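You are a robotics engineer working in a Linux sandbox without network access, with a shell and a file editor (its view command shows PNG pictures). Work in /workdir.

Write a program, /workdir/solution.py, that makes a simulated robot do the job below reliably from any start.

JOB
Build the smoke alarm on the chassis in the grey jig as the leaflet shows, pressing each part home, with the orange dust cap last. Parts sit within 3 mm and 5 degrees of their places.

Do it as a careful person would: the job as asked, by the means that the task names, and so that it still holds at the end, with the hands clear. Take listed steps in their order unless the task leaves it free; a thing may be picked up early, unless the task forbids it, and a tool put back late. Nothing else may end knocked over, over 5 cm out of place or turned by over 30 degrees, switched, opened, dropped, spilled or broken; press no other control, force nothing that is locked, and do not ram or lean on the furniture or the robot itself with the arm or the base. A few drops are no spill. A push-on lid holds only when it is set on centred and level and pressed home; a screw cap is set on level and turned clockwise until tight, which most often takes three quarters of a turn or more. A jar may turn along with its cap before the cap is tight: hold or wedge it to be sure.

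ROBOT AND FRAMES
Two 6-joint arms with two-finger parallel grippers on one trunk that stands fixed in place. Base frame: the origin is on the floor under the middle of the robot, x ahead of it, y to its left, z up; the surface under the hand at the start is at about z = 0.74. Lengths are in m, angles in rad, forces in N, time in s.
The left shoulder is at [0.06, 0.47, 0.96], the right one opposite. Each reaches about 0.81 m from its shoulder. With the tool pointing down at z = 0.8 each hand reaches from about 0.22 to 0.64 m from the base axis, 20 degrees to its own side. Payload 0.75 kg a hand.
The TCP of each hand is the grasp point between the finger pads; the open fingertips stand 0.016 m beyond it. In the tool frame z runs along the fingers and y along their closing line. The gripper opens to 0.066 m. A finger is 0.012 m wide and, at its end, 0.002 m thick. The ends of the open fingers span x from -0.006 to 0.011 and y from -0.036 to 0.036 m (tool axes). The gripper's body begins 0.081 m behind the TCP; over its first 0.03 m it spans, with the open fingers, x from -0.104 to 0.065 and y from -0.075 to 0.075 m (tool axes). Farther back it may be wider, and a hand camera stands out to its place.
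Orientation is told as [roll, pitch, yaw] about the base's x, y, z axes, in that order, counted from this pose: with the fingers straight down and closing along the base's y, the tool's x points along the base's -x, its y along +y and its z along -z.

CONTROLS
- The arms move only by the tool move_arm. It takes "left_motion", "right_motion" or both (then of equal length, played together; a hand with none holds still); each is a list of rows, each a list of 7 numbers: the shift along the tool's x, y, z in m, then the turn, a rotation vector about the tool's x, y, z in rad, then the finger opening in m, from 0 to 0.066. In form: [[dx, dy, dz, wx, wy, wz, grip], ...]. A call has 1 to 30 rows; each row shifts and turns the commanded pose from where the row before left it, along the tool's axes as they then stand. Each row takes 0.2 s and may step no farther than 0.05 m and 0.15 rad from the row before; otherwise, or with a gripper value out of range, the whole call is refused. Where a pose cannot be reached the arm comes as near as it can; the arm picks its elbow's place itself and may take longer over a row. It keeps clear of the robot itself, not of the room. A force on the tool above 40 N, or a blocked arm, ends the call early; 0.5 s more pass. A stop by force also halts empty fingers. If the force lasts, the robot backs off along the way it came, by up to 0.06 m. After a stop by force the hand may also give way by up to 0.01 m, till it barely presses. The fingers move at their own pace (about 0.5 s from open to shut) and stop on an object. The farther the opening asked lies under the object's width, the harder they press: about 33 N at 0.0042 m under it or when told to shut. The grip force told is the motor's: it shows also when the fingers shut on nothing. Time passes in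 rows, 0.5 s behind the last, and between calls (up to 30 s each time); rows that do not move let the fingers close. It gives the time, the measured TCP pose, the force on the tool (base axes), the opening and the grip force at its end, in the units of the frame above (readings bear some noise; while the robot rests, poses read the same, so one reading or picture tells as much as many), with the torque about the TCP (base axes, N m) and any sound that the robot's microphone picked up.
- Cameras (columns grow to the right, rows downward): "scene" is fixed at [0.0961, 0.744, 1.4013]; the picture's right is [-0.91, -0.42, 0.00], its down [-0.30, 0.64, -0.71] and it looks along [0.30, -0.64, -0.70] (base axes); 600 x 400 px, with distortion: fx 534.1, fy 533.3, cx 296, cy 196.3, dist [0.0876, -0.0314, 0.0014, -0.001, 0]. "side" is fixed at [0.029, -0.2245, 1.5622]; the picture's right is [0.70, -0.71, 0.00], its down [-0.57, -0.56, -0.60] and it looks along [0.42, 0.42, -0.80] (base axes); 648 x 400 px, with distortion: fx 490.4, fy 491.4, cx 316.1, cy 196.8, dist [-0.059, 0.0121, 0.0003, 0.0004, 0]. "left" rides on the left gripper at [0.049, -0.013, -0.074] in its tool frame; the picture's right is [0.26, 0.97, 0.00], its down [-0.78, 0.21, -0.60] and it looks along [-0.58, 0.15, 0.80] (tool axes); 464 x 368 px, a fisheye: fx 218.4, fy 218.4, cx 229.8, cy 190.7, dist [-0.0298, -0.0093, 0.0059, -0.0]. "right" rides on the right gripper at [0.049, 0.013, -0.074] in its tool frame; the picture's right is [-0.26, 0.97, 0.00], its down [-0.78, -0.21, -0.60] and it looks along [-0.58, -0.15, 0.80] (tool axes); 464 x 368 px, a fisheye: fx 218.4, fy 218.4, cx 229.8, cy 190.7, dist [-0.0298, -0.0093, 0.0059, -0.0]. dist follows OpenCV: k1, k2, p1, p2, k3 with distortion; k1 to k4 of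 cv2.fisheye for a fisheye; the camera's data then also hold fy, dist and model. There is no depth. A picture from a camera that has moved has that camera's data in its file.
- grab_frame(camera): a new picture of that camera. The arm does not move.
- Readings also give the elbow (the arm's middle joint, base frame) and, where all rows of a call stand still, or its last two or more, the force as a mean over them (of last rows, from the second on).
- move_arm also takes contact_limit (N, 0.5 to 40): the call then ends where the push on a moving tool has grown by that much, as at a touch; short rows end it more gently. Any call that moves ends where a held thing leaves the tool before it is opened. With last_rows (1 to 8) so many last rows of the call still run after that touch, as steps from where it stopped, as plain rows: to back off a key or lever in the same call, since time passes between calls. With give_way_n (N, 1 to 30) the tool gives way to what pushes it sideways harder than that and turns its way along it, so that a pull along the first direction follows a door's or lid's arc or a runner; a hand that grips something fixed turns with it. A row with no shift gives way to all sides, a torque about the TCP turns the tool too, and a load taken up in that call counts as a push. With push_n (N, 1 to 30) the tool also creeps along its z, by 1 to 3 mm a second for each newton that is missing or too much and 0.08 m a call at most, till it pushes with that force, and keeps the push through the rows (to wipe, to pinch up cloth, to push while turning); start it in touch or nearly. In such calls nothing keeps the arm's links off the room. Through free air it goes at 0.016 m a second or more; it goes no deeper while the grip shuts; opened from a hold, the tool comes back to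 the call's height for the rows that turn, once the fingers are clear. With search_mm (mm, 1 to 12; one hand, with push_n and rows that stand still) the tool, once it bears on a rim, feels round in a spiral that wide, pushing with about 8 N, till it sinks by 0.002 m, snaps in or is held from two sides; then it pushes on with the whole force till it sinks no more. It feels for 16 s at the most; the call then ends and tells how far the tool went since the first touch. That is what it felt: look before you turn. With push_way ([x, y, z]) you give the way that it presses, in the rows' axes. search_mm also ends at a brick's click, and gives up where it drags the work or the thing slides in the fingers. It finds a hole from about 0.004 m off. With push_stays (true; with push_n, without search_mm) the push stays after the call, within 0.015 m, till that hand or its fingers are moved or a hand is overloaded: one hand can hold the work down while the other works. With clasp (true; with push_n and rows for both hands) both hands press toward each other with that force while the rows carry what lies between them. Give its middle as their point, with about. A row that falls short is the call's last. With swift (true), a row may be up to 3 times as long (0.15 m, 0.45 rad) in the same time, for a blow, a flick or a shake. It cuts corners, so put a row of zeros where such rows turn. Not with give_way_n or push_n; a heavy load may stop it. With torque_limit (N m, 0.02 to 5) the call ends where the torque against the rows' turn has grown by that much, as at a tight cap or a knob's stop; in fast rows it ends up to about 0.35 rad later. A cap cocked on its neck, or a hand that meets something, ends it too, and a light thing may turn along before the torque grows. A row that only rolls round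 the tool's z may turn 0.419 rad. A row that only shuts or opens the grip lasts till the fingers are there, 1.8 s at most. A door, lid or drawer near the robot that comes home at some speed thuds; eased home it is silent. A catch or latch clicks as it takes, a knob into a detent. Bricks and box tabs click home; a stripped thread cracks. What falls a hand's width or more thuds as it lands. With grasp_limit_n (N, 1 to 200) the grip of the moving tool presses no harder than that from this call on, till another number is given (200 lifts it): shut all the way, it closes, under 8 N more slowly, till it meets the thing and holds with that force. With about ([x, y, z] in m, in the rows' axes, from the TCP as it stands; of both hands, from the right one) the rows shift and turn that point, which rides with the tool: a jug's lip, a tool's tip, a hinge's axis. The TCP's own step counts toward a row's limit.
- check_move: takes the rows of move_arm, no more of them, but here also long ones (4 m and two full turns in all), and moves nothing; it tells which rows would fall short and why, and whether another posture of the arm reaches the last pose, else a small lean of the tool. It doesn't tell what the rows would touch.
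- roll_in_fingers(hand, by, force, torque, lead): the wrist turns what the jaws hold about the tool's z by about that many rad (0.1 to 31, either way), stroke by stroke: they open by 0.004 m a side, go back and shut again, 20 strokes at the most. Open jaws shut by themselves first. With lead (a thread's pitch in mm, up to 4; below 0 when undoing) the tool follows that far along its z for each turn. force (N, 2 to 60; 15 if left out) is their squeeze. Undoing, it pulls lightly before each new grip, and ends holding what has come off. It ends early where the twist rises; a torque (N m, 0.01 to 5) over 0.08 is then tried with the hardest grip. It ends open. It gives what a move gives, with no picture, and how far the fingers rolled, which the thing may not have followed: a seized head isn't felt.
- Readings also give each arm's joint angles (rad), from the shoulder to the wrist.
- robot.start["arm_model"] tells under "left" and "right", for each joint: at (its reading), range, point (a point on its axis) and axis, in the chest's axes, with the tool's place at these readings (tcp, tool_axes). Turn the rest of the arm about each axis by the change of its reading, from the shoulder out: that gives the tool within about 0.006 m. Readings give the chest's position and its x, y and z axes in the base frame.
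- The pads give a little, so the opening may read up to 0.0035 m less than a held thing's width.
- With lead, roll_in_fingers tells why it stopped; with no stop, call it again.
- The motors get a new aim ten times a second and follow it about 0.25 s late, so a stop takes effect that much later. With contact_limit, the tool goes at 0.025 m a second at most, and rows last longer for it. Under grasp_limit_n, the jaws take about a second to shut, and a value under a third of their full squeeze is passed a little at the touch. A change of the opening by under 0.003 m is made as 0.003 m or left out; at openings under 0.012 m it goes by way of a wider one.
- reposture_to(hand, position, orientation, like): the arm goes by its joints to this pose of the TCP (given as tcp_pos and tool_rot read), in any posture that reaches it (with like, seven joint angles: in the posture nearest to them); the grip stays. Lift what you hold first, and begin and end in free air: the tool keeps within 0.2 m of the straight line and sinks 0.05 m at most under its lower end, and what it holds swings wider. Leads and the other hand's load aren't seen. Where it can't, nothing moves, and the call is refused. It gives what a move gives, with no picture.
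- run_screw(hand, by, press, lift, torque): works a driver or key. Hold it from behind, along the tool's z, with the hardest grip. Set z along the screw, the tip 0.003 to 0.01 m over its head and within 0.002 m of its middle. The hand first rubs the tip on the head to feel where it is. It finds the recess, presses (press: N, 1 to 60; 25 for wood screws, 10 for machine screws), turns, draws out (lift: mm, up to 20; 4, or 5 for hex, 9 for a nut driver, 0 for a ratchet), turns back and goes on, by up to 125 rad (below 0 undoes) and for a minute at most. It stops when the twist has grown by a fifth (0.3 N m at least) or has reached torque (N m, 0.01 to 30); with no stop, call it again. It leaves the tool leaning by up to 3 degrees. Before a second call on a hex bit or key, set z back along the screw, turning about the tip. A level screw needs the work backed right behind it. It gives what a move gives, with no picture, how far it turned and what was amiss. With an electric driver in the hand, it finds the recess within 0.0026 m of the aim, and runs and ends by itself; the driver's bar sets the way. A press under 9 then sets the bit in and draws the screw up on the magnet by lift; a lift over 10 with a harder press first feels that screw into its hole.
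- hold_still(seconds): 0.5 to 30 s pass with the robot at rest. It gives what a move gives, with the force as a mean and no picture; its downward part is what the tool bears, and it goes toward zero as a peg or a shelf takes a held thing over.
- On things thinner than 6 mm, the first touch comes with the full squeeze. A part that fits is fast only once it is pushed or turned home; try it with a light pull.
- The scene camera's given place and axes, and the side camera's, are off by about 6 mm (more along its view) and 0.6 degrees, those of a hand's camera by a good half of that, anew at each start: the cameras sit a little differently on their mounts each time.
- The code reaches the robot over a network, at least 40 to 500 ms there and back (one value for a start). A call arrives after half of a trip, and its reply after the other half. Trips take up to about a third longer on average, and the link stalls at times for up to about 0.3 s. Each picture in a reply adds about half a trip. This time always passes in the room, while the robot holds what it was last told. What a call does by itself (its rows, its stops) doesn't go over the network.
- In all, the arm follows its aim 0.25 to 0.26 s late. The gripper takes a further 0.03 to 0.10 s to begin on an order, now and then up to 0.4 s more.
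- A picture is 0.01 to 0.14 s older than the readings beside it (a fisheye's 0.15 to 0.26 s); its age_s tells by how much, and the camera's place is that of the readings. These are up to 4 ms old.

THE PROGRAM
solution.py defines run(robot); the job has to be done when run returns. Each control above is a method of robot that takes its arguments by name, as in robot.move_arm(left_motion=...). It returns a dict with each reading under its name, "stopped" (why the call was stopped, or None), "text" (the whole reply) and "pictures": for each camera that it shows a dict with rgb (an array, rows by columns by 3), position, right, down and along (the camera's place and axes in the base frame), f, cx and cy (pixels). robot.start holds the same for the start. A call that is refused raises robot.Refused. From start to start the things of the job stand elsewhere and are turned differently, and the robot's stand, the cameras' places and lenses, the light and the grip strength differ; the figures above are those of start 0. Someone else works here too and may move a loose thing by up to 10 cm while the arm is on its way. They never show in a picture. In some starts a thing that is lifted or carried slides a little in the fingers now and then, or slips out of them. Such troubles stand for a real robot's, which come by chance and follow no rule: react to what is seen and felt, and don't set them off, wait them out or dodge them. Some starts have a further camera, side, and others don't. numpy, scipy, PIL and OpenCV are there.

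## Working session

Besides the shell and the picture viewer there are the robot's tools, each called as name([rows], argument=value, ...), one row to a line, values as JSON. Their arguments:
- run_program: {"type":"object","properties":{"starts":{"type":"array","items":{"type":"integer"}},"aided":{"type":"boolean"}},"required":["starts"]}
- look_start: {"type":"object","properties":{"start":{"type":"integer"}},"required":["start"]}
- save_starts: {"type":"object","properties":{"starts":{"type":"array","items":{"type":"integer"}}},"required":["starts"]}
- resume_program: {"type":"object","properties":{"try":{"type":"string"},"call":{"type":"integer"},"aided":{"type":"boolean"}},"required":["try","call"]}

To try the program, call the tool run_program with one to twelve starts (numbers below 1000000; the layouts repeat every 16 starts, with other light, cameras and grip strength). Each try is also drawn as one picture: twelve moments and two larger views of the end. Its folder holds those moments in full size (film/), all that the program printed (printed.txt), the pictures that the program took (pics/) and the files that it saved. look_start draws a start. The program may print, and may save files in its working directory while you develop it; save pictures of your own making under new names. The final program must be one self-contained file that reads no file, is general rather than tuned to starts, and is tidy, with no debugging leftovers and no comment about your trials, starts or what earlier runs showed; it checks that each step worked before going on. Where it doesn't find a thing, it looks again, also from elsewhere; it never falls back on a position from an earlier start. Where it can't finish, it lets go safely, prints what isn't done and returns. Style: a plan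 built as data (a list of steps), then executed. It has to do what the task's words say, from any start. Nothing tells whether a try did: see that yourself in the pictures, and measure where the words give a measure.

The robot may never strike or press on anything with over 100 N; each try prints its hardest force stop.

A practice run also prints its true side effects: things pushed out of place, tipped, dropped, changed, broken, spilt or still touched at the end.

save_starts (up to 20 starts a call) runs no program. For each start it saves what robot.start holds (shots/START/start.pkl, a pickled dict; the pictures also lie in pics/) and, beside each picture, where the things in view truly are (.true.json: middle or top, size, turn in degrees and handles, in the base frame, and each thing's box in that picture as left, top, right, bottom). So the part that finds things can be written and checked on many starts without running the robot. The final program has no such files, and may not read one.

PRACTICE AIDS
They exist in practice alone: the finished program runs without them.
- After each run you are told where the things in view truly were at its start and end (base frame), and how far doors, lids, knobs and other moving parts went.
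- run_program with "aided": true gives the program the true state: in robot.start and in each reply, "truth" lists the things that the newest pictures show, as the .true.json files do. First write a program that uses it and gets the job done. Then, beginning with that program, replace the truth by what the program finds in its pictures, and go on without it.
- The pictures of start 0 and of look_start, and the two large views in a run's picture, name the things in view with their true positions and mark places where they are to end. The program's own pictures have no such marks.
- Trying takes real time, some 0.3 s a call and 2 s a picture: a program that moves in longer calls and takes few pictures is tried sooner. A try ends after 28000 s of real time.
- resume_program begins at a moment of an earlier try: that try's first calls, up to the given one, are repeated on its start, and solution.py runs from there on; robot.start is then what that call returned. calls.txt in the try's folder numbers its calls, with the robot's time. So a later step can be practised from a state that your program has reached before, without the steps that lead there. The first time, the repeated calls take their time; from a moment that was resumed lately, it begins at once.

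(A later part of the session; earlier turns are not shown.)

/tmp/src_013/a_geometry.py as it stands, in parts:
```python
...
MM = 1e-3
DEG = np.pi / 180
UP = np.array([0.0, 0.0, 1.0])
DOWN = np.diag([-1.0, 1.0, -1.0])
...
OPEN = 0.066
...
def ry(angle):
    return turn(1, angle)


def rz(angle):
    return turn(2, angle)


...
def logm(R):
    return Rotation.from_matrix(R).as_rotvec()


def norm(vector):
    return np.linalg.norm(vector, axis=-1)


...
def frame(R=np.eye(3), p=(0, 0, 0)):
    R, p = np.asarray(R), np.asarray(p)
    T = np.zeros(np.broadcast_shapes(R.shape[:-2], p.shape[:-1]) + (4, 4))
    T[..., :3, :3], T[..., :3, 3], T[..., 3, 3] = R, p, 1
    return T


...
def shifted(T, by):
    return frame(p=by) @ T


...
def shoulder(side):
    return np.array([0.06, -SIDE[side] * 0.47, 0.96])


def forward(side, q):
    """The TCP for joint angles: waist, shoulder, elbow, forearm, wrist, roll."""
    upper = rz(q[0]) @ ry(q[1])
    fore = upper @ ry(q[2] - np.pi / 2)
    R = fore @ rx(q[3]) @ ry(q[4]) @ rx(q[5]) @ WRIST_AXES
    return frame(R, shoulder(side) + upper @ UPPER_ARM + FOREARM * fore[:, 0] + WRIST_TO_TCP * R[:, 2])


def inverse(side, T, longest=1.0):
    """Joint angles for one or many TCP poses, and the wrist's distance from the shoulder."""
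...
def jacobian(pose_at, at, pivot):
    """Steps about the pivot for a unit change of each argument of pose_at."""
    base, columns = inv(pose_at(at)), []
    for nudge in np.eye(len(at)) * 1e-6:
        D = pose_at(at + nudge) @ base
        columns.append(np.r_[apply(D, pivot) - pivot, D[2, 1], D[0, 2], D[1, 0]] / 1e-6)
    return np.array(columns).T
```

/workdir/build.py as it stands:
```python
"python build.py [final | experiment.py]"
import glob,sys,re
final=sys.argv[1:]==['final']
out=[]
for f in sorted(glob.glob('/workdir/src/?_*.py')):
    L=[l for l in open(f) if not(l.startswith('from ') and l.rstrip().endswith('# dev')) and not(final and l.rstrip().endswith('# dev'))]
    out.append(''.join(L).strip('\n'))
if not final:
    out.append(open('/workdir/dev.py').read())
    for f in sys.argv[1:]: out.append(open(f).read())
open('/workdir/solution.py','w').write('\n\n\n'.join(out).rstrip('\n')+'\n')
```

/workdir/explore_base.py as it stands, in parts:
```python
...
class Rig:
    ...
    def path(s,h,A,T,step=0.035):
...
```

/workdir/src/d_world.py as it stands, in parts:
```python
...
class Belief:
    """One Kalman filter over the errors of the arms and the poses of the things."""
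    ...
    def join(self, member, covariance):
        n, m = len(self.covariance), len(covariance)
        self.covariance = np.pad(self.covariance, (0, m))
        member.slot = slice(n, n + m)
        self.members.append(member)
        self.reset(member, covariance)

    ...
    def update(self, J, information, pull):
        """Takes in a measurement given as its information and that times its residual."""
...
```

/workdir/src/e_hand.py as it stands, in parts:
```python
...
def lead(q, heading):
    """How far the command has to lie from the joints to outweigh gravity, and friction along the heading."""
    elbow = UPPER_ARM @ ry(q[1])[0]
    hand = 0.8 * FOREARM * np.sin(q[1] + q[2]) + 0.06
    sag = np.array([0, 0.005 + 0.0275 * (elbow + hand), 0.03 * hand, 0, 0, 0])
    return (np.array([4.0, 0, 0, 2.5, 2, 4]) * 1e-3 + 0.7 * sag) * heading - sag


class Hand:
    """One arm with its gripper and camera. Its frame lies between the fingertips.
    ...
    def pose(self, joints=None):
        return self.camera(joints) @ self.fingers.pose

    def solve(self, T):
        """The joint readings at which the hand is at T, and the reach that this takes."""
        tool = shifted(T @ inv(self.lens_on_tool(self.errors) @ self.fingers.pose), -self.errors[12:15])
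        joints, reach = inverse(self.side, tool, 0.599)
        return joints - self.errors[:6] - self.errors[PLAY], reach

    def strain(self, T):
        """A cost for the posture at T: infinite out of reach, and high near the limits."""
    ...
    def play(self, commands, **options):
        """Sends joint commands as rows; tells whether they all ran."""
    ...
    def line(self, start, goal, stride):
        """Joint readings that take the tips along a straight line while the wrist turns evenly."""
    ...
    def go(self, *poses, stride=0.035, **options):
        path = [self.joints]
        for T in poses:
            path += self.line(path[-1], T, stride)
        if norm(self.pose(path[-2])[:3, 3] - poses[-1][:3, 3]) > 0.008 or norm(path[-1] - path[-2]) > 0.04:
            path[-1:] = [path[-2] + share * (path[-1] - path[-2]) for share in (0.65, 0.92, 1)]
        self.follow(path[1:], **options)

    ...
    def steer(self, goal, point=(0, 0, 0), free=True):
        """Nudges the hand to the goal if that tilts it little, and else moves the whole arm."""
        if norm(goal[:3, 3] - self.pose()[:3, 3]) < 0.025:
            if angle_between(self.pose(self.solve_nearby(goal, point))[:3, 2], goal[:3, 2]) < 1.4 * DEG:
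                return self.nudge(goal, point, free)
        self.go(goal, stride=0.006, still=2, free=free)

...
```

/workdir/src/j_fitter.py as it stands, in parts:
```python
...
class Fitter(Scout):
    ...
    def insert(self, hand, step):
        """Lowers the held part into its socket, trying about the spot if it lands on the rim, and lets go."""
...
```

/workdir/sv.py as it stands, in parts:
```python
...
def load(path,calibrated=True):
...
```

```bash
cd /workdir && python - <<'E'
import pickle,sys,numpy as np
sys.path.insert(0,'src')
from a_geometry import *
from e_hand import lead
M=pickle.load(open('runs/016_start17/moves.pkl','rb'))
f=lambda v:' '.join('%5.1f'%x for x in v*1e3)
k=[i for i,m in enumerate(M) if m['held']=='circuit board']
k2=[i for i,m in enumerate(M) if m['held']=='cell']
for i in k[2:14]+k2[2:12]:
    m=M[i]; J=[0,1,2,4]
    print(m['n'],'want',f((m['goal']-m['before'])[J]),'|cmd',f((m['c1']-m['c0'])[J]),'|got',f((m['after']-m['before'])[J]),'|load',f((m['c1']-m['after']-lead(m['after'],0))[J]),'|fr',f((lead(m['after'],1)-lead(m['after'],0))[J]),m['force'])
E
```

```text
5 want  -0.1  22.2   0.0 -14.5 |cmd   0.0  50.5   0.0 -11.5 |got  -0.1  16.1   5.9 -14.3 |load   3.8  20.1   0.8  -2.2 |fr   4.0  14.0   5.9   2.0 [ 0.  -0.4  2.7]
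3 want  -0.3   9.9   0.0 -14.8 |cmd   0.0   8.3   0.0 -12.2 |got   0.8  10.4   2.0 -10.5 |load   2.4  13.4  -0.0  -6.3 |fr   4.0  14.0   5.9   2.0 [-1.8  2.1  1.8]
1 want  -2.1   1.6   0.0 -10.7 |cmd  -7.7   1.9   0.0  -7.5 |got  -0.5   3.2  -0.6 -10.2 |load  -5.6  12.3   0.1  -2.5 |fr   4.0  14.0   5.9   2.0 [-3.4  2.4  2.1]
1 want  -2.3   1.6   0.0  -4.9 |cmd  -1.3   2.6   0.0  -3.1 |got  -0.1   3.1  -1.4  -2.5 |load  -6.2  12.4   1.2  -4.4 |fr   4.0  14.0   5.9   2.0 [-3.1  2.7  1.4]
1 want  -2.2  -0.9   0.0  -3.2 |cmd  -1.3 -28.1   0.0  -1.0 |got  -3.8  -3.5  -0.3  -8.1 |load  -2.4 -11.4   1.2   2.9 |fr   4.0  14.0   5.9   2.0 [ 5.8 -4.7 -3.6]
1 want   1.5   1.4   0.0   4.0 |cmd   9.1  27.9   0.0   6.4 |got   1.6   2.8   1.7  10.7 |load   3.9  12.6  -2.3  -4.6 |fr   4.0  14.0   5.9   2.0 [-6.6  4.7  0.6]
2 want  -1.1  -1.6   0.0  -9.2 |cmd  -9.1 -28.1   0.0  -7.6 |got   0.2  -3.2   1.3 -17.5 |load  -5.3 -12.3  -2.1   6.2 |fr   4.0  14.0   5.9   2.0 [ 4.  -3.8 -2.8]
1 want  -0.8   1.3   0.0   5.6 |cmd  -0.4  30.1   0.0  10.8 |got  -0.6   2.4   2.7  12.9 |load  -4.2  12.9  -1.4  -5.4 |fr   4.0  14.0   5.9   2.0 [-2.6  3.2  1.6]
2 want  -1.2   7.5   0.0 -18.3 |cmd  -0.9  10.4   0.0 -16.8 |got  -1.5   7.4  -2.1 -13.3 |load  -3.7  14.0   3.2  -7.0 |fr   4.0  14.0   5.8   2.0 [-1.5  1.5  0.7]
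3 want  -0.0  12.9   0.0 -11.5 |cmd   0.0  12.2   0.0  -6.6 |got   0.2   6.4  -3.1  -9.9 |load  -3.0  20.5   4.6  -3.6 |fr   4.0  14.0   5.8   2.0 [1.  0.6 5.6]
3 want  -4.5  30.4   1.3 -19.9 |cmd -13.4  31.6  -0.7 -20.9 |got  -7.9  32.1   2.7 -23.8 |load  -0.6  12.0   3.7   1.9 |fr   4.0  13.7   5.6   2.0 [-1.1 -0.5  2.5]
3 want   3.4  11.1   0.0 -10.7 |cmd  10.0  11.8   0.0 -12.2 |got   0.2   6.6  -1.0   1.6 |load   7.2  18.2   5.8 -14.2 |fr   4.0  13.7   5.6   2.0 [-3.1 -8.4  7.3]
4 want   0.0 -60.8  -6.6  67.3 |cmd   0.0 -85.0 -12.9  69.9 |got   0.0 -59.1  -4.5  70.1 |load   3.6 -14.4  -7.5  -0.8 |fr   4.0  12.7   5.4   2.0 [-0.7  0.5 -2.4]
14 want 379.2 167.7 -419.4 220.5 |cmd 379.5 194.0 -421.2 223.5 |got 376.6 170.6 -418.6 219.4 |load   6.6  11.0  -6.8   3.1 |fr   4.0  13.9   6.0   2.0 [-6.3  5.7  0.7]
4 want   1.9  18.2   0.0 -13.8 |cmd   1.7  18.5   0.0 -16.7 |got   2.3  18.4  -2.1 -15.8 |load   3.6  13.7  -3.2  -0.0 |fr   4.0  13.9   5.9   2.0 [-5.3  3.5  2. ]
4 want   0.5  14.3   0.0  -7.0 |cmd   0.0  14.7   0.0  -5.3 |got   2.4  12.2   0.6 -10.0 |load   2.0  16.1  -2.4   1.0 |fr   4.0  13.9   5.9   2.0 [-4.1  2.5  1.7]
1 want  -1.4   3.3   0.0   0.9 |cmd  -7.9   3.2   0.0   3.8 |got   0.2   4.0  -0.2  10.8 |load  -5.6  13.2  -2.4  -7.9 |fr   4.0  14.0   5.9   2.0 [-6.8  6.9  1.1]
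2 want  -1.6   1.4   0.0 -11.8 |cmd  -1.0   3.0   0.0  -8.4 |got  -1.2   4.0  -2.0 -14.4 |load  -4.4  11.4   2.4   0.6 |fr   4.0  14.0   5.9   2.0 [0.1 1.1 0. ]
1 want  -0.2   0.5   0.0   2.5 |cmd   0.0   0.0   0.0   5.6 |got  -0.1   1.7  -2.5   7.0 |load  -3.8  11.2   4.8  -2.5 |fr   4.0  14.0   5.9   2.0 [-4.   2.6  0.5]
1 want  -0.2   0.4   0.0  -3.4 |cmd   0.0   0.0   0.0  -7.1 |got  -0.1   0.9  -1.0  -0.1 |load  -3.5  12.3   2.6  -5.3 |fr   4.0  14.0   5.9   2.0 [-4.8  4.6  0.4]
```

```bash
cd /workdir && cat > t25.py <<'E'
import pickle,glob,numpy as np,sys
sys.path.insert(0,'src')
from a_geometry import *
from e_hand import lead
np.set_printoptions(precision=2,suppress=True,linewidth=170)
X=[];Y=[];K=[]
for r in sorted(glob.glob('runs/01[36]_*/moves.pkl')):
    if '27' in r: continue
    M=pickle.load(open(r,'rb'))
    for a,m in zip(M,M[1:]):
        want=m['goal']-m['before']
        if m['free'] and not m['stopped'] and np.abs(want).max()<0.05 and a['side']==m['side'] and a['free']:
            cmd=m['c1']-m['c0']; load0=m['c0']-m['before']-lead(m['before'],0)
            preverr=a['after']-a['goal']
            X.append(np.r_[want,cmd-want,preverr,(m['before']-a['after'])]*1e3); Y.append((m['after']-m['goal'])*1e3); K.append(m['heading'][2]==0)
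X=np.array(X);Y=np.array(Y)
A=np.c_[X,np.ones(len(X))]
for j in range(6):
    w=np.linalg.solve(A.T@A+20*np.eye(25),A.T@Y[:,j]); print(j,'sd %.1f -> %.1f'%(Y[:,j].std(),(Y[:,j]-A@w).std()),'\n  want',w[:6],'extra',w[6:12],'\n  prev',w[12:18],'pic',w[18:24],w[24].round(1))
E
python t25.py
```

```text
0 sd 1.6 -> 1.4 
  want [-0.11  0.05  0.13 -0.02  0.07 -0.03] extra [-0.07  0.01 -0.03  0.08  0.01  0.01] 
  prev [ 0.02  0.09  0.11  0.01  0.06 -0.01] pic [ 0.06  0.23  0.3  -0.01  0.18 -0.09] 0.1
1 sd 3.2 -> 2.9 
  want [0.12 0.04 0.19 0.03 0.08 0.01] extra [-0.07  0.03 -0.01  0.    0.09  0.  ] 
  prev [0.14 0.28 0.33 0.1  0.03 0.03] pic [-0.54  0.41  0.3   0.01 -0.08 -0.  ] 0.1
2 sd 4.6 -> 3.9 
  want [-0.05  0.09 -0.02 -0.03  0.06 -0.03] extra [ 0.06  0.04  0.14 -0.08  0.09 -0.01] 
  prev [ 0.04 -0.13 -0.21 -0.09  0.09 -0.09] pic [ 0.21  0.43 -0.5   0.12 -0.07 -0.02] -0.3
3 sd 4.4 -> 4.1 
  want [-0.16  0.04  0.12 -0.03  0.05 -0.03] extra [ 0.08 -0.01 -0.    0.25  0.03  0.09] 
  prev [-0.03  0.09  0.09 -0.26  0.03 -0.01] pic [ 0.04 -0.28  0.04 -0.38  0.01 -0.35] -0.5
4 sd 5.4 -> 4.9 
  want [ 0.2  -0.11 -0.14  0.03 -0.11 -0.  ] extra [-0.08  0.01  0.16  0.05  0.66 -0.01] 
  prev [ 0.22 -0.04  0.12  0.06 -0.25  0.03] pic [-0.17  0.43  0.12 -0.18 -0.5  -0.01] -0.0
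5 sd 5.1 -> 4.8 
  want [ 0.32 -0.04 -0.11  0.02 -0.03 -0.04] extra [-0.08  0.02 -0.03  0.21 -0.13 -0.01] 
  prev [ 0.18 -0.02 -0.04  0.15  0.   -0.13] pic [0.42 0.35 0.28 0.17 0.39 0.38] 0.5
```

```bash
cd /workdir && cat > x6.py <<'E'
def run(robot):
    log=[]; b=Belief(); h=Hand(robot,b,'left')
    h.go(frame(rz(-0.6)@DOWN,(0.47,0.09,0.85)),still=2)
    orig=h.read; last={}
    def read(r): orig(r); last.update(r)
    h.read=read
    def step(tag,d,still=2):
        c=h.command+np.array(d)*1e-3
        h.play([c]*(1+still))
        log.append(dict(tag=tag,c=h.command.copy(),q=h.joints.copy(),ja=np.array(last['left_joint angles']),F=np.r_[last['left_ft_force'],last['left_wrist_torque']],t=last['time_s'],p=np.array(last['left_tcp_pos']),r=np.array(last['left_tool_rot'])))
    e=np.eye(6)
    for _ in range(5): step('still',0*e[0])
    for j,s,n in ((4,2,10),(1,3,14),(0,1.5,10),(3,2,8),(2,2,10)):
        for sg in (1,-1):
            for _ in range(n): step('j%d'%j,sg*s*e[j])
    for k in range(8): step('j1big',e[1]*28*(-1)**k)
    for k in range(8): step('j4big',e[4]*10*(-1)**k)
    pickle.dump(log,open('log.pkl','wb'))
E
python build.py x6.py
```

```text
(no output)
```

run_program(starts=[17], aided=true)

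```text
start 17: the program ran to its end; ended at 158 s after 126 calls; force stops 0; side effects: none; picture: runs/017_start17/film.png
truly, at the start (base frame, m): insect screen middle [0.451, -0.083, 0.755], turned -74.0 degrees; test plunger middle [0.358, 0.116, 0.756], turned 150.0 degrees; red light pipe middle [0.363, -0.104, 0.761], turned 93.0 degrees; small circuit board middle [0.349, -0.043, 0.762], turned -154.0 degrees; blue light emitter middle [0.274, -0.004, 0.746], turned -14.0 degrees; yellow light sensor middle [0.414, -0.142, 0.744], turned -172.0 degrees; lithium cell middle [0.572, -0.053, 0.748], turned 172.0 degrees; brass horn middle [0.353, 0.148, 0.747], turned -163.0 degrees; smoke chamber middle [0.473, -0.013, 0.759], turned -103.0 degrees; alarm cover middle [0.501, 0.235, 0.764], turned -118.0 degrees; orange dust cap middle [0.349, 0.227, 0.75], turned 94.0 degrees; pink parts holder middle [0.392, -0.072, 0.747], turned -87.0 degrees; pink board rest middle [0.275, 0.22, 0.747], turned -90.0 degrees; alarm chassis middle [0.47, 0.09, 0.758], turned -90.0 degrees; standby battery middle [0.525, -0.42, 0.771], turned -88.0 degrees; main circuit board middle [0.415, -0.465, 0.769], turned -90.0 degrees
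truly, at the end (base frame, m): insect screen middle [0.451, -0.083, 0.755], turned -74.0 degrees; test plunger middle [0.358, 0.116, 0.756], turned 150.0 degrees; red light pipe middle [0.363, -0.104, 0.761], turned 93.0 degrees; small circuit board middle [0.349, -0.043, 0.762], turned -154.0 degrees; blue light emitter middle [0.274, -0.004, 0.746], turned -14.0 degrees; yellow light sensor middle [0.414, -0.142, 0.744], turned -172.0 degrees; lithium cell middle [0.572, -0.053, 0.748], turned 172.0 degrees; brass horn middle [0.353, 0.148, 0.747], turned -163.0 degrees; smoke chamber middle [0.473, -0.013, 0.759], turned -103.0 degrees; alarm cover middle [0.501, 0.235, 0.764], turned -118.0 degrees; orange dust cap middle [0.349, 0.227, 0.75], turned 94.0 degrees; alarm chassis middle [0.47, 0.09, 0.758], turned -90.0 degrees; pink parts holder middle [0.392, -0.072, 0.747], turned -87.0 degrees; alarm leaflet middle [0.707, 0.173, 0.873], turned -93.0 degrees; pink board rest middle [0.275, 0.22, 0.747], turned -90.0 degrees; standby battery middle [0.525, -0.42, 0.771], turned -88.0 degrees
```

```bash
cd /workdir && cat > t26.py <<'E'
import pickle,numpy as np,sys,cv2
sys.path.insert(0,'src')
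from a_geometry import *
L=pickle.load(open(f'runs/{sys.argv[1]}/log.pkl','rb'))
C=np.array([l['c'] for l in L]);Q=np.array([l['q'] for l in L]);JA=np.array([l['ja'] for l in L]);F=np.array([l['F'] for l in L])
print(Q[0].round(3),JA[0])
img=np.full((960,1300,3),255,np.uint8)
for j in range(6):
    oy=80+160*j; cv2.line(img,(0,oy),(1300,oy),(200,200,200)); cv2.putText(img,str(j),(5,oy-50),0,0.7,(0,0,0))
    for k in (-10,10): cv2.line(img,(0,oy+3*k),(1300,oy+3*k),(230,230,230))
    for A,col in ((C,(0,0,220)),(Q,(200,0,0))):
        y=(A[:,j]-A[0,j])*1e3; P=np.c_[20+np.arange(len(y))*1270/len(y),oy-3*y].astype(np.int32); cv2.polylines(img,[P],False,col,1,16)
        for p in P: cv2.circle(img,tuple(map(int,p)),2,col,-1)
cv2.imwrite('v/a.png',img)
for l in L[:14]: print(l['tag'],l['ja'],l['p'],l['r'],l['F'][:3])
E
python t26.py 017_start17
```

```text
[-7.450e-01  8.610e-01  8.760e-01  1.000e-03  1.414e+00 -1.460e-01] [0.745 0.86  0.    0.878 0.    1.414 0.145]
still [0.745 0.86  0.    0.878 0.    1.414 0.145] [0.4718 0.09   0.8611] [ 0.002  0.009 -0.6  ] [-6.8  5.8 -1.3]
still [0.745 0.86  0.    0.876 0.    1.414 0.145] [0.4719 0.09   0.8611] [ 0.002  0.009 -0.6  ] [-7.   5.8 -0.7]
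still [0.745 0.86  0.    0.876 0.    1.414 0.145] [0.4721 0.09   0.8611] [ 0.002  0.007 -0.6  ] [-7.2  4.9 -0.3]
still [0.745 0.86  0.    0.874 0.    1.414 0.145] [0.4719 0.0898 0.861 ] [ 0.002  0.007 -0.6  ] [-5.5  4.5 -0.9]
still [0.745 0.862 0.    0.874 0.    1.414 0.145] [0.472  0.0898 0.861 ] [ 0.002  0.007 -0.6  ] [-5.   3.6 -0.5]
j4 [0.745 0.862 0.    0.874 0.    1.414 0.145] [0.4721 0.0898 0.861 ] [ 0.002  0.007 -0.6  ] [-5.6  5.2 -0.3]
j4 [0.745 0.866 0.    0.867 0.    1.426 0.145] [0.4715 0.0905 0.8612] [ 0.001  0.016 -0.6  ] [-8.3  7.8 -0.2]
j4 [0.745 0.866 0.    0.867 0.    1.424 0.145] [0.472  0.0901 0.8611] [ 0.001  0.014 -0.6  ] [ 1.7 -1.8  0.9]
j4 [0.745 0.866 0.    0.867 0.    1.424 0.145] [0.472  0.0902 0.861 ] [ 0.001  0.014 -0.6  ] [ 0.7 -1.6  0.6]
j4 [0.745 0.866 0.    0.867 0.    1.424 0.145] [0.4719 0.0903 0.8608] [ 0.002  0.014 -0.599] [ 0.8 -1.1  1.5]
j4 [ 0.745  0.866  0.     0.867 -0.005  1.428  0.145] [0.472  0.0919 0.8607] [ 0.007  0.018 -0.6  ] [ 0.5 -0.4  1.2]
j4 [ 0.744  0.866  0.     0.869 -0.005  1.426  0.145] [0.472  0.0919 0.8605] [ 0.007  0.018 -0.6  ] [ 3.3 -3.5  1.1]
j4 [ 0.744  0.866  0.     0.869 -0.005  1.436  0.145] [0.4706 0.0931 0.8604] [ 0.009  0.028 -0.6  ] [-2.5  2.3 -0.1]
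j4 [ 0.744  0.866  0.     0.869 -0.005  1.436  0.145] [0.4707 0.0931 0.8604] [ 0.009  0.028 -0.6  ] [-2.5  2.1  0.5]
```

View /workdir/v/a.png

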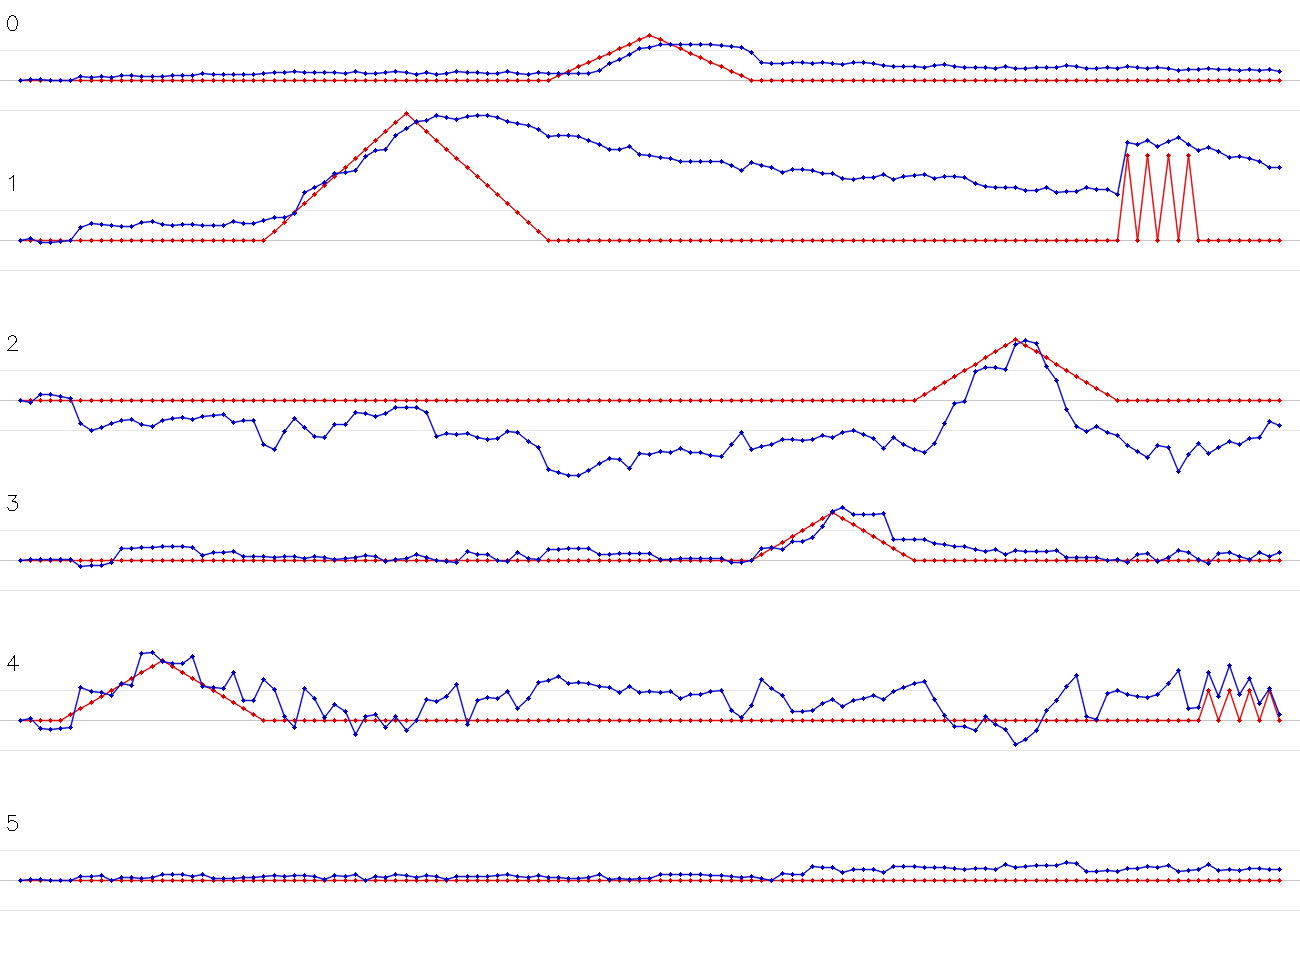

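```bash
cd /workdir && cat > t27.py <<'E'
import pickle,numpy as np,sys,cv2
sys.path.insert(0,'src')
from a_geometry import *
L=pickle.load(open(f'runs/{sys.argv[1]}/log.pkl','rb'))
C=np.array([l['c'] for l in L]);Q=np.array([l['q'] for l in L]);F=np.array([l['F'] for l in L])
R=rz(Q[0,0]).T; K=np.array([43.0, 265, 227, 10, 37, 10])
def cart(A): 
    T=[forward('left',q) for q in A]; return np.array([np.r_[R@(t[:3,3]-T[0][:3,3])*3,R@logm(t[:3,:3]@T[0][:3,:3].T)] for t in T])
tau=np.array([-jacobian(lambda x:forward('left',x),q,forward('left',q)[:3,3]).T@f for q,f in zip(Q,F)])
TG=Q+tau/K
img=np.full((960,1400,3),255,np.uint8)
def plot(series,ox,w):
  for j in range(6):
    oy=80+160*j; cv2.line(img,(ox,oy),(ox+w,oy),(200,200,200)); cv2.putText(img,str(j),(ox+5,oy-50),0,0.7,(0,0,0))
    for k in (-10,10): cv2.line(img,(ox,oy+2*k),(ox+w,oy+2*k),(230,230,230))
    for A,col in series:
        y=A[:,j]*1e3; P=np.c_[ox+np.arange(len(y))*w/len(y),oy-2*y].astype(np.int32); cv2.polylines(img,[P],False,col,1,16)
plot(((cart(C),(0,0,220)),(cart(Q),(200,0,0))),0,680)
plot(((C-C[0],(0,0,220)),(Q-Q[0],(200,0,0)),(TG-Q[0],(0,150,0))),710,680)
cv2.imwrite('v/a.png',img)
E
python t27.py 017_start17
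```

```text
(no output)
```

View /workdir/v/a.png

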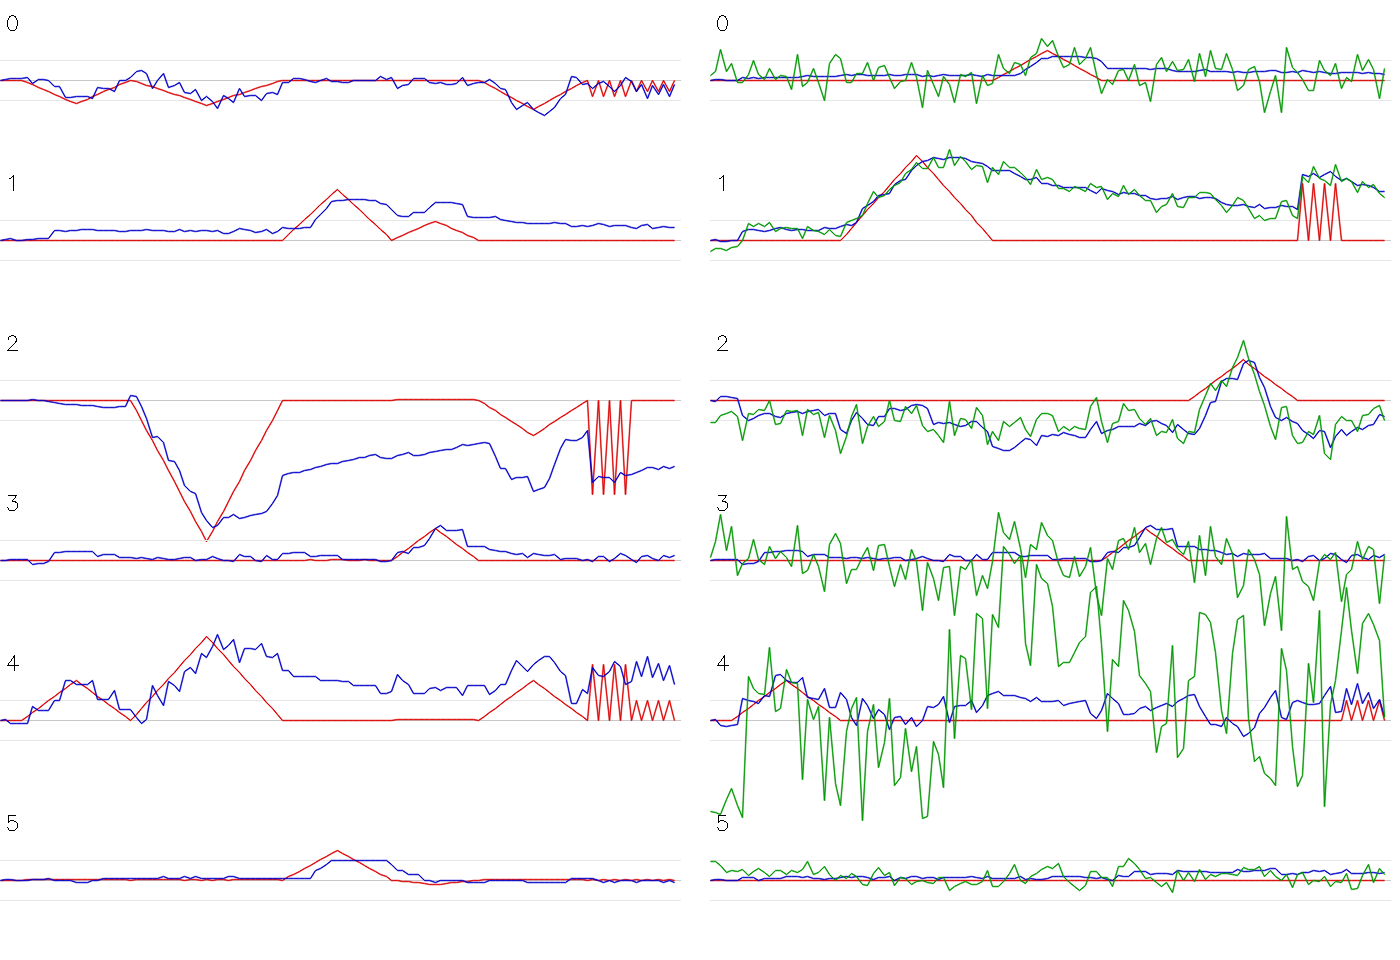

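```bash
cd /workdir && cat > x6.py <<'E'
def run(robot):
    log=[]; b=Belief(); h=Hand(robot,b,'left')
    h.go(frame(rz(-0.6)@DOWN,(0.47,0.09,0.86)),still=2)
    def mv(tag,rows,**o):
        r=robot.move_arm(left_motion=[[*(np.array(x,float)*1e-3),*([0]*(6-len(x))),OPEN] for x in rows],**o); h.read(r)
        log.append(dict(tag=tag,q=h.joints.copy(),t=r['time_s'],rows=rows,stop=r['stopped']))
    Z=[0,0,0]
    V={'one':([[0,0,8],Z,Z],{}),'eight':([[0,0,1]]*8+[Z,Z],{}),'slow':([[0,0,.4]]*20+[Z,Z],{}),'limit':([[0,0,8],Z,Z],dict(contact_limit=35)),
       'give':([[0,0,2]]*4+[Z,Z],dict(give_way_n=30)),'nostill':([[0,0,4]]*2,{}),'swift':([[0,0,8],Z,Z],dict(swift=True))}
    rng=np.random.default_rng(0)
    for rep in range(7):
        for k,(rows,o) in V.items():
            a=rng.normal(0,2,2)
            mv('up',[[a[0],a[1],-36],Z,[-a[0],-a[1],14],[0,0,14],Z,Z])
            mv(k,rows,**o)
    for k,o in (('x',{}),('xlimit',dict(contact_limit=35))):
        for s in (1,-1):
            for _ in range(12): mv(k,[[0.5*s,0,0],Z,Z],**o)
    for s in (1,-1):
        for _ in range(12): mv('xtiny',[[0.15*s,0,0],Z])
    for _ in range(12): mv('eps',[[0.001,0,0],Z])
    pickle.dump(log,open('log.pkl','wb'))
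E
python build.py x6.py
```

```text
(no output)
```

run_program(starts=[17], aided=true)

```text
start 17: the program ran to its end; ended at 290 s after 183 calls; force stops 0; side effects: none; picture: runs/018_start17/film.png
truly, at the start (base frame, m): insect screen middle [0.451, -0.083, 0.755], turned -74.0 degrees; test plunger middle [0.358, 0.116, 0.756], turned 150.0 degrees; red light pipe middle [0.363, -0.104, 0.761], turned 93.0 degrees; small circuit board middle [0.349, -0.043, 0.762], turned -154.0 degrees; blue light emitter middle [0.274, -0.004, 0.746], turned -14.0 degrees; yellow light sensor middle [0.414, -0.142, 0.744], turned -172.0 degrees; lithium cell middle [0.572, -0.053, 0.748], turned 172.0 degrees; brass horn middle [0.353, 0.148, 0.747], turned -163.0 degrees; smoke chamber middle [0.473, -0.013, 0.759], turned -103.0 degrees; alarm cover middle [0.501, 0.235, 0.764], turned -118.0 degrees; orange dust cap middle [0.349, 0.227, 0.75], turned 94.0 degrees; pink parts holder middle [0.392, -0.072, 0.747], turned -87.0 degrees; pink board rest middle [0.275, 0.22, 0.747], turned -90.0 degrees; alarm chassis middle [0.47, 0.09, 0.758], turned -90.0 degrees; standby battery middle [0.525, -0.42, 0.771], turned -88.0 degrees; main circuit board middle [0.415, -0.465, 0.769], turned -90.0 degrees
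truly, at the end (base frame, m): insect screen middle [0.451, -0.083, 0.755], turned -74.0 degrees; test plunger middle [0.358, 0.116, 0.756], turned 150.0 degrees; red light pipe middle [0.363, -0.104, 0.761], turned 93.0 degrees; small circuit board middle [0.349, -0.043, 0.762], turned -154.0 degrees; blue light emitter middle [0.274, -0.004, 0.746], turned -14.0 degrees; yellow light sensor middle [0.414, -0.142, 0.744], turned -172.0 degrees; lithium cell middle [0.572, -0.053, 0.748], turned 172.0 degrees; brass horn middle [0.353, 0.148, 0.747], turned -163.0 degrees; smoke chamber middle [0.473, -0.013, 0.759], turned -103.0 degrees; alarm cover middle [0.501, 0.235, 0.764], turned -118.0 degrees; orange dust cap middle [0.349, 0.227, 0.75], turned 94.0 degrees; alarm chassis middle [0.47, 0.09, 0.758], turned -90.0 degrees; pink parts holder middle [0.392, -0.072, 0.747], turned -87.0 degrees; alarm leaflet middle [0.707, 0.173, 0.873], turned -93.0 degrees; pink board rest middle [0.275, 0.22, 0.747], turned -90.0 degrees; standby battery middle [0.525, -0.42, 0.771], turned -88.0 degrees
```

```bash
cd /workdir && cat > t28.py <<'E'
import pickle,numpy as np,sys,collections
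sys.path.insert(0,'src')
from a_geometry import *
np.set_printoptions(precision=1,suppress=True,linewidth=170,sign=' ')
L=pickle.load(open(f'runs/{sys.argv[1]}/log.pkl','rb'))
T=[forward('left',l['q']) for l in L]; R=T[0][:3,:3].T
P=np.array([np.r_[R@(t[:3,3]-T[0][:3,3]),R@logm(t[:3,:3]@T[0][:3,:3].T)]*1e3 for t in T])
D=collections.defaultdict(list);A=collections.defaultdict(list)
for i,l in enumerate(L):
    if i: D[l['tag']].append(P[i]-P[i-1]); A[l['tag']].append(P[i])
for k in D:
    d=np.array(D[k]); a=np.array(A[k])
    if k[0]=='x' or k=='eps': print(k,'x',a[:,0],'\n   pitch',a[:,4],'\n   y',a[:,1])
    else: print('%8s'%k,'step',d.mean(0),'sd',d.std(0),'abs sd',a.std(0))
print({l['stop'] for l in L})
E
python t28.py 018_start17
```

```text
     one step [-0.4  0.   5.3  0.3 -4.3  0.1] sd [ 0.7  0.3  1.4  0.9  3.1  0.4] abs sd [ 0.8  1.   2.7  1.7  4.8  0.7]
      up step [ 0.3  0.1 -5.7 -0.5  3.9  0. ] sd [ 1.1  0.5  3.   1.2  5.6  0.7] abs sd [ 1.2  0.9  3.2  1.5  5.7  0.7]
   eight step [ 0.1 -0.   6.   0.6 -3.6 -0.1] sd [ 0.8  0.2  2.   0.9  3.4  0.4] abs sd [ 0.9  1.   2.6  1.7  4.1  0.7]
    slow step [-0.5 -0.1  6.   0.9 -3.3  0.3] sd [ 0.9  0.1  2.2  1.   4.4  0.4] abs sd [ 0.7  0.8  1.8  1.6  2.8  0.7]
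   limit step [-0.2 -0.1  5.8 -0.1 -4.   0.3] sd [ 0.9  0.2  1.8  0.8  3.9  0.5] abs sd [ 0.5  0.9  1.8  1.6  3.8  0.7]
    give step [-0.3 -0.   5.6  0.7 -4.1 -0.1] sd [ 0.4  0.1  1.3  0.7  2.4  0.4] abs sd [ 1.   0.9  2.5  2.2  3.4  0.4]
 nostill step [-0.3  0.   6.1  0.7 -3.1 -0. ] sd [ 0.7  0.1  1.2  0.9  3.1  0.5] abs sd [ 1.   0.8  1.8  1.9  2.2  0.5]
   swift step [-0.5 -0.   5.8  0.3 -4.1 -0.3] sd [ 0.5  0.1  1.8  0.5  2.9  0.5] abs sd [ 1.2  1.1  3.   0.6  5.9  0.6]
x x [ 2.6  3.5  3.6  3.6  5.4  5.6  6.7  6.9  7.1  7.2  8.2  9.4  9.4  9.4  9.6  9.4  8.2  7.7  7.2  6.2  6.   4.6  4.5  3.6] 
   pitch [  7.   9.  11.  11.  16.  16.  21.  21.  21.  21.  25.  26.  26.  26.  28.  28.  25.  23.  19.  18.  16.  13.  13.  11.] 
   y [ 2.9  3.   3.   3.   3.1  3.1  3.6  3.6  3.6  3.6  3.8  3.7  3.7  3.7  3.9  3.8  3.5  3.8  3.5  3.3  3.4  2.8  2.8  2.7]
xlimit x [ 3.3  2.6  3.1  3.3  4.6  5.6  6.8  6.8  6.9  7.3  8.6  8.7  8.7  8.8  8.9  9.2  9.4  8.   7.7  6.9  5.9  5.7  3.8  3.7] 
   pitch [ 11.   7.   9.   9.  14.  16.  21.  21.  21.  21.  24.  24.  24.  24.  24.  26.  26.  23.  21.  20.  16.  16.  11.  11.] 
   y [ 2.6  2.7  2.7  2.8  3.   3.   3.3  3.3  3.3  3.3  3.5  3.5  3.5  3.5  3.5  3.6  3.6  3.4  3.5  3.5  3.   3.   2.7  2.8]
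xtiny x [ 4.1  4.   3.9  3.7  3.7  3.6  3.6  3.6  3.   3.1  3.1  3.1  3.2  3.2  3.4  3.4  3.5  3.8  3.9  3.9  4.2  4.   3.9  3.9] 
   pitch [ 12.  12.  12.  12.  12.  12.  11.  11.   9.   9.   9.   9.   9.   9.   9.  11.  11.  11.  11.  11.  12.  12.  12.  12.] 
   y [ 2.8  2.8  2.8  2.8  2.8  2.8  2.8  2.7  3.1  3.1  3.1  3.1  2.8  2.9  2.9  2.9  3.   3.2  3.2  3.2  3.2  3.2  3.2  3.2]
eps x [ 3.8  3.8  3.6  3.6  3.6  3.5  3.5  3.4  3.4  3.3  3.3  3.3] 
   pitch [ 11.  11.  11.  11.  11.  11.  11.  11.  11.  11.  11.  11.] 
   y [ 3.2  3.2  3.1  3.1  3.   3.1  3.1  3.   3.   3.1  3.1  3. ]
{None}
```

```bash
cd /workdir && cat > x6.py <<'E'
def run(robot):
    log=[]; b=Belief(); c=np.array([t for t in robot.start['truth'] if t['name']=='alarm chassis'][0]['centre'])
    h=Hand(robot,b,'left' if c[1]>0 else 'right'); G0=np.r_[c[:2],0.82]
    d=G0-shoulder(h.side); yaw=np.arctan2(d[1],d[0])
    lean=min(np.arange(0,30,2.5)*DEG,key=lambda l:h.strain(frame(rz(yaw)@ry(-l)@DOWN,G0))+(l/0.5)**2)
    R=rz(yaw)@ry(-lean)@DOWN; print(lean/DEG,h.solve(frame(R,G0)))
    h.go(frame(R,G0+0.04*UP),still=2)
    rng=np.random.default_rng(0)
    def cart(cmd,step): return inverse(h.side,shifted(forward(h.side,cmd),step))[0]
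    for rep in range(8):
        for k in ('A2','B','C','D','E'):
            h.go(frame(R,G0+0.03*UP),still=0); h.go(frame(R,G0+0.009*UP),stride=0.006,still=2)
            G=G0+np.r_[rng.normal(0,1e-3,2),0]; P=[]
            def err():
                e=h.pose()[:3,3]-G; P.append(rz(-yaw)@e); return e
            e=err()
            if k=='A2':
                height=5*MM
                for _ in range(7):
                    h.steer(frame(R,G+height*UP)); e=err()
                    if norm(e[:2])<0.5*MM and e[2]<4.5*MM: break
                    height=np.clip(e[2]-0.8*MM,1.5*MM,4*MM)
                for _ in range(8):
                    h.play([cart(h.command,-max(e[2]+2*MM,1.5*MM)*UP)]*3); e=err()
                    if e[2]<-MM: break
            else:
                for it in range(45):
                    if e[2]<-MM: break
                    down=1.5*MM if e[2]>4*MM else 1*MM if norm(e[:2])<0.5*MM or it>30 else 0
                    l=rz(-yaw)@e*[1,1,0]; l=-np.clip(0.6*l,-0.7*MM,0.7*MM)*(np.abs(l)>0.25*MM); l=rz(yaw)@l
                    cmd=cart(h.command,-down*UP)
                    if k=='B': cmd=cart(cmd,l)
                    elif k=='E':
                        J=jacobian(h.pose,h.joints,h.pose()[:3,3])[:2][:,[0,4]]; cmd[[0,4]]+=np.linalg.solve(J,l[:2])
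                    else:
                        jj=[0,4] if k=='C' else [3,4]
                        J=jacobian(h.pose,h.joints,h.pose()[:3,3])[:2][:,jj]; cmd[jj]+=np.linalg.solve(J,l[:2])
                    if k=='E':
                        w=np.array([3,0,0,0,0,0.])*1e-3
                        h.play([cmd+w,cmd-w,cmd+0.5*w,cmd,cmd])
                    else: h.play([cmd]*2)
                    e=err()
            log.append((k,np.array(P)))
            h.command=h.command
    pickle.dump(log,open('log.pkl','wb'))
E
python build.py x6.py; cat > t29.py <<'E'
import pickle,numpy as np,sys,collections
np.set_printoptions(precision=1,suppress=True,linewidth=170,sign=' ')
for r in sys.argv[1:]:
    L=pickle.load(open(f'runs/{r}/log.pkl','rb')); D=collections.defaultdict(list)
    for k,P in L:
        P=P*1e3; i=np.argmax(P[:,2]<0); s=P[i-1,2]/(P[i-1,2]-P[i,2]); at=P[i-1]+s*(P[i]-P[i-1]); D[k].append([*at[:2],len(P)])
    for k in D:
        a=np.array(D[k]); print(r,k,'rad',a[:,0],'lat',a[:,1],'rms %.2f %.2f'%tuple(np.sqrt((a[:,:2]**2).mean(0))),'calls',a[:,2].mean())
E
```

```text
(no output)
```

run_program(starts=[17,20], aided=true)

```text
start 17: the program ran to its end; ended at 736 s after 594 calls; force stops 0; side effects: none; picture: runs/019_start17/film.png
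truly, at the start (base frame, m): insect screen middle [0.451, -0.083, 0.755], turned -74.0 degrees; test plunger middle [0.358, 0.116, 0.756], turned 150.0 degrees; red light pipe middle [0.363, -0.104, 0.761], turned 93.0 degrees; small circuit board middle [0.349, -0.043, 0.762], turned -154.0 degrees; blue light emitter middle [0.274, -0.004, 0.746], turned -14.0 degrees; yellow light sensor middle [0.414, -0.142, 0.744], turned -172.0 degrees; lithium cell middle [0.572, -0.053, 0.748], turned 172.0 degrees; brass horn middle [0.353, 0.148, 0.747], turned -163.0 degrees; smoke chamber middle [0.473, -0.013, 0.759], turned -103.0 degrees; alarm cover middle [0.501, 0.235, 0.764], turned -118.0 degrees; orange dust cap middle [0.349, 0.227, 0.75], turned 94.0 degrees; pink parts holder middle [0.392, -0.072, 0.747], turned -87.0 degrees; pink board rest middle [0.275, 0.22, 0.747], turned -90.0 degrees; alarm chassis middle [0.47, 0.09, 0.758], turned -90.0 degrees; standby battery middle [0.525, -0.42, 0.771], turned -88.0 degrees; main circuit board middle [0.415, -0.465, 0.769], turned -90.0 degrees
truly, at the end (base frame, m): insect screen middle [0.451, -0.083, 0.755], turned -74.0 degrees; test plunger middle [0.358, 0.116, 0.756], turned 150.0 degrees; red light pipe middle [0.363, -0.104, 0.761], turned 93.0 degrees; small circuit board middle [0.349, -0.043, 0.762], turned -154.0 degrees; blue light emitter middle [0.274, -0.004, 0.746], turned -14.0 degrees; yellow light sensor middle [0.414, -0.142, 0.744], turned -172.0 degrees; lithium cell middle [0.572, -0.053, 0.748], turned 172.0 degrees; brass horn middle [0.353, 0.148, 0.747], turned -163.0 degrees; smoke chamber middle [0.473, -0.013, 0.759], turned -103.0 degrees; alarm cover middle [0.501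, 0.235, 0.764], turned -118.0 degrees; orange dust cap middle [0.349, 0.227, 0.75], turned 94.0 degrees; alarm chassis middle [0.47, 0.09, 0.758], turned -90.0 degrees; pink parts holder middle [0.392, -0.072, 0.747], turned -87.0 degrees; alarm leaflet middle [0.707, 0.173, 0.873], turned -93.0 degrees; pink board rest middle [0.275, 0.22, 0.747], turned -90.0 degrees; standby battery middle [0.525, -0.42, 0.771], turned -88.0 degrees
0.0 (array([-7.47441718e-01,  8.82518626e-01,  9.19908286e-01, -4.05000487e-17,
        1.33916574e+00,  2.46802103e-16]), np.float64(0.5665967039895967))

start 20: the program ran to its end; ended at 693 s after 588 calls; force stops 0; side effects: none; picture: runs/019_start20/film.png
truly, at the start (base frame, m): insect screen middle [0.611, -0.17, 0.749], turned -157.0 degrees; test plunger middle [0.395, 0.201, 0.756], turned -142.0 degrees; red light pipe middle [0.41, -0.246, 0.761], turned 90.0 degrees; small circuit board middle [0.343, 0.007, 0.755], turned -76.0 degrees; blue light emitter middle [0.309, -0.1, 0.744], turned 30.0 degrees; yellow light sensor middle [0.409, -0.127, 0.744], turned 142.0 degrees; lithium cell middle [0.543, -0.232, 0.754], turned -13.0 degrees; brass horn middle [0.553, 0.058, 0.747], turned 96.0 degrees; smoke chamber middle [0.604, 0.15, 0.753], turned 23.0 degrees; alarm cover middle [0.505, 0.164, 0.764], turned -89.0 degrees; orange dust cap middle [0.442, 0.051, 0.75], turned 82.0 degrees; pink parts holder middle [0.44, -0.215, 0.747], turned -90.0 degrees; pink board rest middle [0.329, 0.068, 0.747], turned -86.0 degrees; alarm chassis middle [0.52, -0.06, 0.758], turned -90.0 degrees; main circuit board middle [0.465, -0.615, 0.769], turned -90.0 degrees; standby battery middle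 [0.575, -0.57, 0.771], turned -88.0 degrees
truly, at the end (base frame, m): insect screen middle [0.611, -0.17, 0.749], turned -157.0 degrees; test plunger middle [0.395, 0.201, 0.756], turned -142.0 degrees; red light pipe middle [0.41, -0.246, 0.761], turned 90.0 degrees; small circuit board middle [0.343, 0.007, 0.755], turned -76.0 degrees; blue light emitter middle [0.309, -0.1, 0.744], turned 30.0 degrees; yellow light sensor middle [0.409, -0.127, 0.744], turned 142.0 degrees; lithium cell middle [0.543, -0.232, 0.754], turned -13.0 degrees; brass horn middle [0.553, 0.058, 0.747], turned 96.0 degrees; smoke chamber middle [0.604, 0.15, 0.753], turned 23.0 degrees; alarm cover middle [0.505, 0.164, 0.764], turned -89.0 degrees; orange dust cap middle [0.442, 0.051, 0.75], turned 82.0 degrees; alarm chassis middle [0.52, -0.06, 0.758], turned -90.0 degrees; pink parts holder middle [0.44, -0.215, 0.747], turned -90.0 degrees; pink board rest middle [0.329, 0.068, 0.747], turned -86.0 degrees; alarm leaflet middle [0.799, -0.028, 0.873], turned -83.0 degrees; red tape gun middle [0.474, 0.312, 0.769], turned 5.0 degrees
14.999999999999998 (array([ 7.27990049e-01,  8.96393915e-01,  9.16145516e-01,  5.30737067e-17,
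        1.06725383e+00, -2.22573063e-16]), np.float64(0.5669993071571489))
```

```bash
cd /workdir && python t29.py 019_start17 019_start20; cat runs/019_start*/printed.txt
```

```text
019_start17 A2 rad [ 1.7  1.   2.1  0.1  0.9  1.2  4.7  0.6] lat [ 0.4  0.2 -0.2  0.  -0.1 -0.  -0.4 -0. ] rms 2.03 0.23 calls 7.75
019_start17 B rad [ 1.1  0.6  0.8 -2.3 -3.1  1.2 -0.1  1.1] lat [ 0.7  0.   0.3  0.1 -1.1  0.   0.5 -0.5] rms 1.59 0.53 calls 16.375
019_start17 C rad [-0.8  0.4 -0.5 -0.7 -0.4  1.1  0.5  0.4] lat [-0.6  0.4 -0.7 -0.1 -0.3 -0.8 -0.4  0.2] rms 0.66 0.49 calls 18.0
019_start17 D rad [-1.4  0.2 -0.2  0.2 -2.  -1.   0.2  0.4] lat [-0.   0.   0.   0.4 -0.2 -1.   0.6  0.1] rms 0.96 0.45 calls 12.5
019_start17 E rad [-2.5  0.9  0.   0.3 -0.6  1.   0.5  0.4] lat [ 1.5  0.3  0.5  0.4 -2.7 -0.5  0.4  0.1] rms 1.05 1.16 calls 14.5
019_start20 A2 rad [-0.4  0.1  0.3  1.3  2.8 -0.2 -1.4 -0.8] lat [ 0.5  0.  -0.1 -0.3  0.5  0.6 -0.4 -0.2] rms 1.25 0.37 calls 8.5
019_start20 B rad [-1.2 -0.3 -0.7  0.2  0.6 -0.3 -0.2  0.2] lat [-0.8 -0.  -0.8 -0.2 -0.9  1.   0.1 -0.5] rms 0.55 0.64 calls 13.0
019_start20 C rad [-0.5  1.3 -0.3  0.5  0.3  0.3 -0.7 -0.7] lat [ 0.3 -0.2  0.3  0.2 -0.1 -0.8 -0.7  4.8] rms 0.65 1.73 calls 14.75
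019_start20 D rad [-0.3 -0.7  0.2  0.5 -0.8  0.1  0.4  0.5] lat [ 0.2 -0.4  0.4 -1.1  0.4 -0.3 -0.  -0.6] rms 0.49 0.51 calls 17.375
019_start20 E rad [-1.9 -0.1 -0.7 -0.2 -0.3 -1.3  0.2 -0.8] lat [-0.2  1.6  1.1  0.7 -0.3  1.1 -0.6  0.2] rms 0.90 0.87 calls 14.75
0.0 (array([-7.47441718e-01,  8.82518626e-01,  9.19908286e-01, -4.05000487e-17,
        1.33916574e+00,  2.46802103e-16]), np.float64(0.5665967039895967))
14.999999999999998 (array([ 7.27990049e-01,  8.96393915e-01,  9.16145516e-01,  5.30737067e-17,
        1.06725383e+00, -2.22573063e-16]), np.float64(0.5669993071571489))
```

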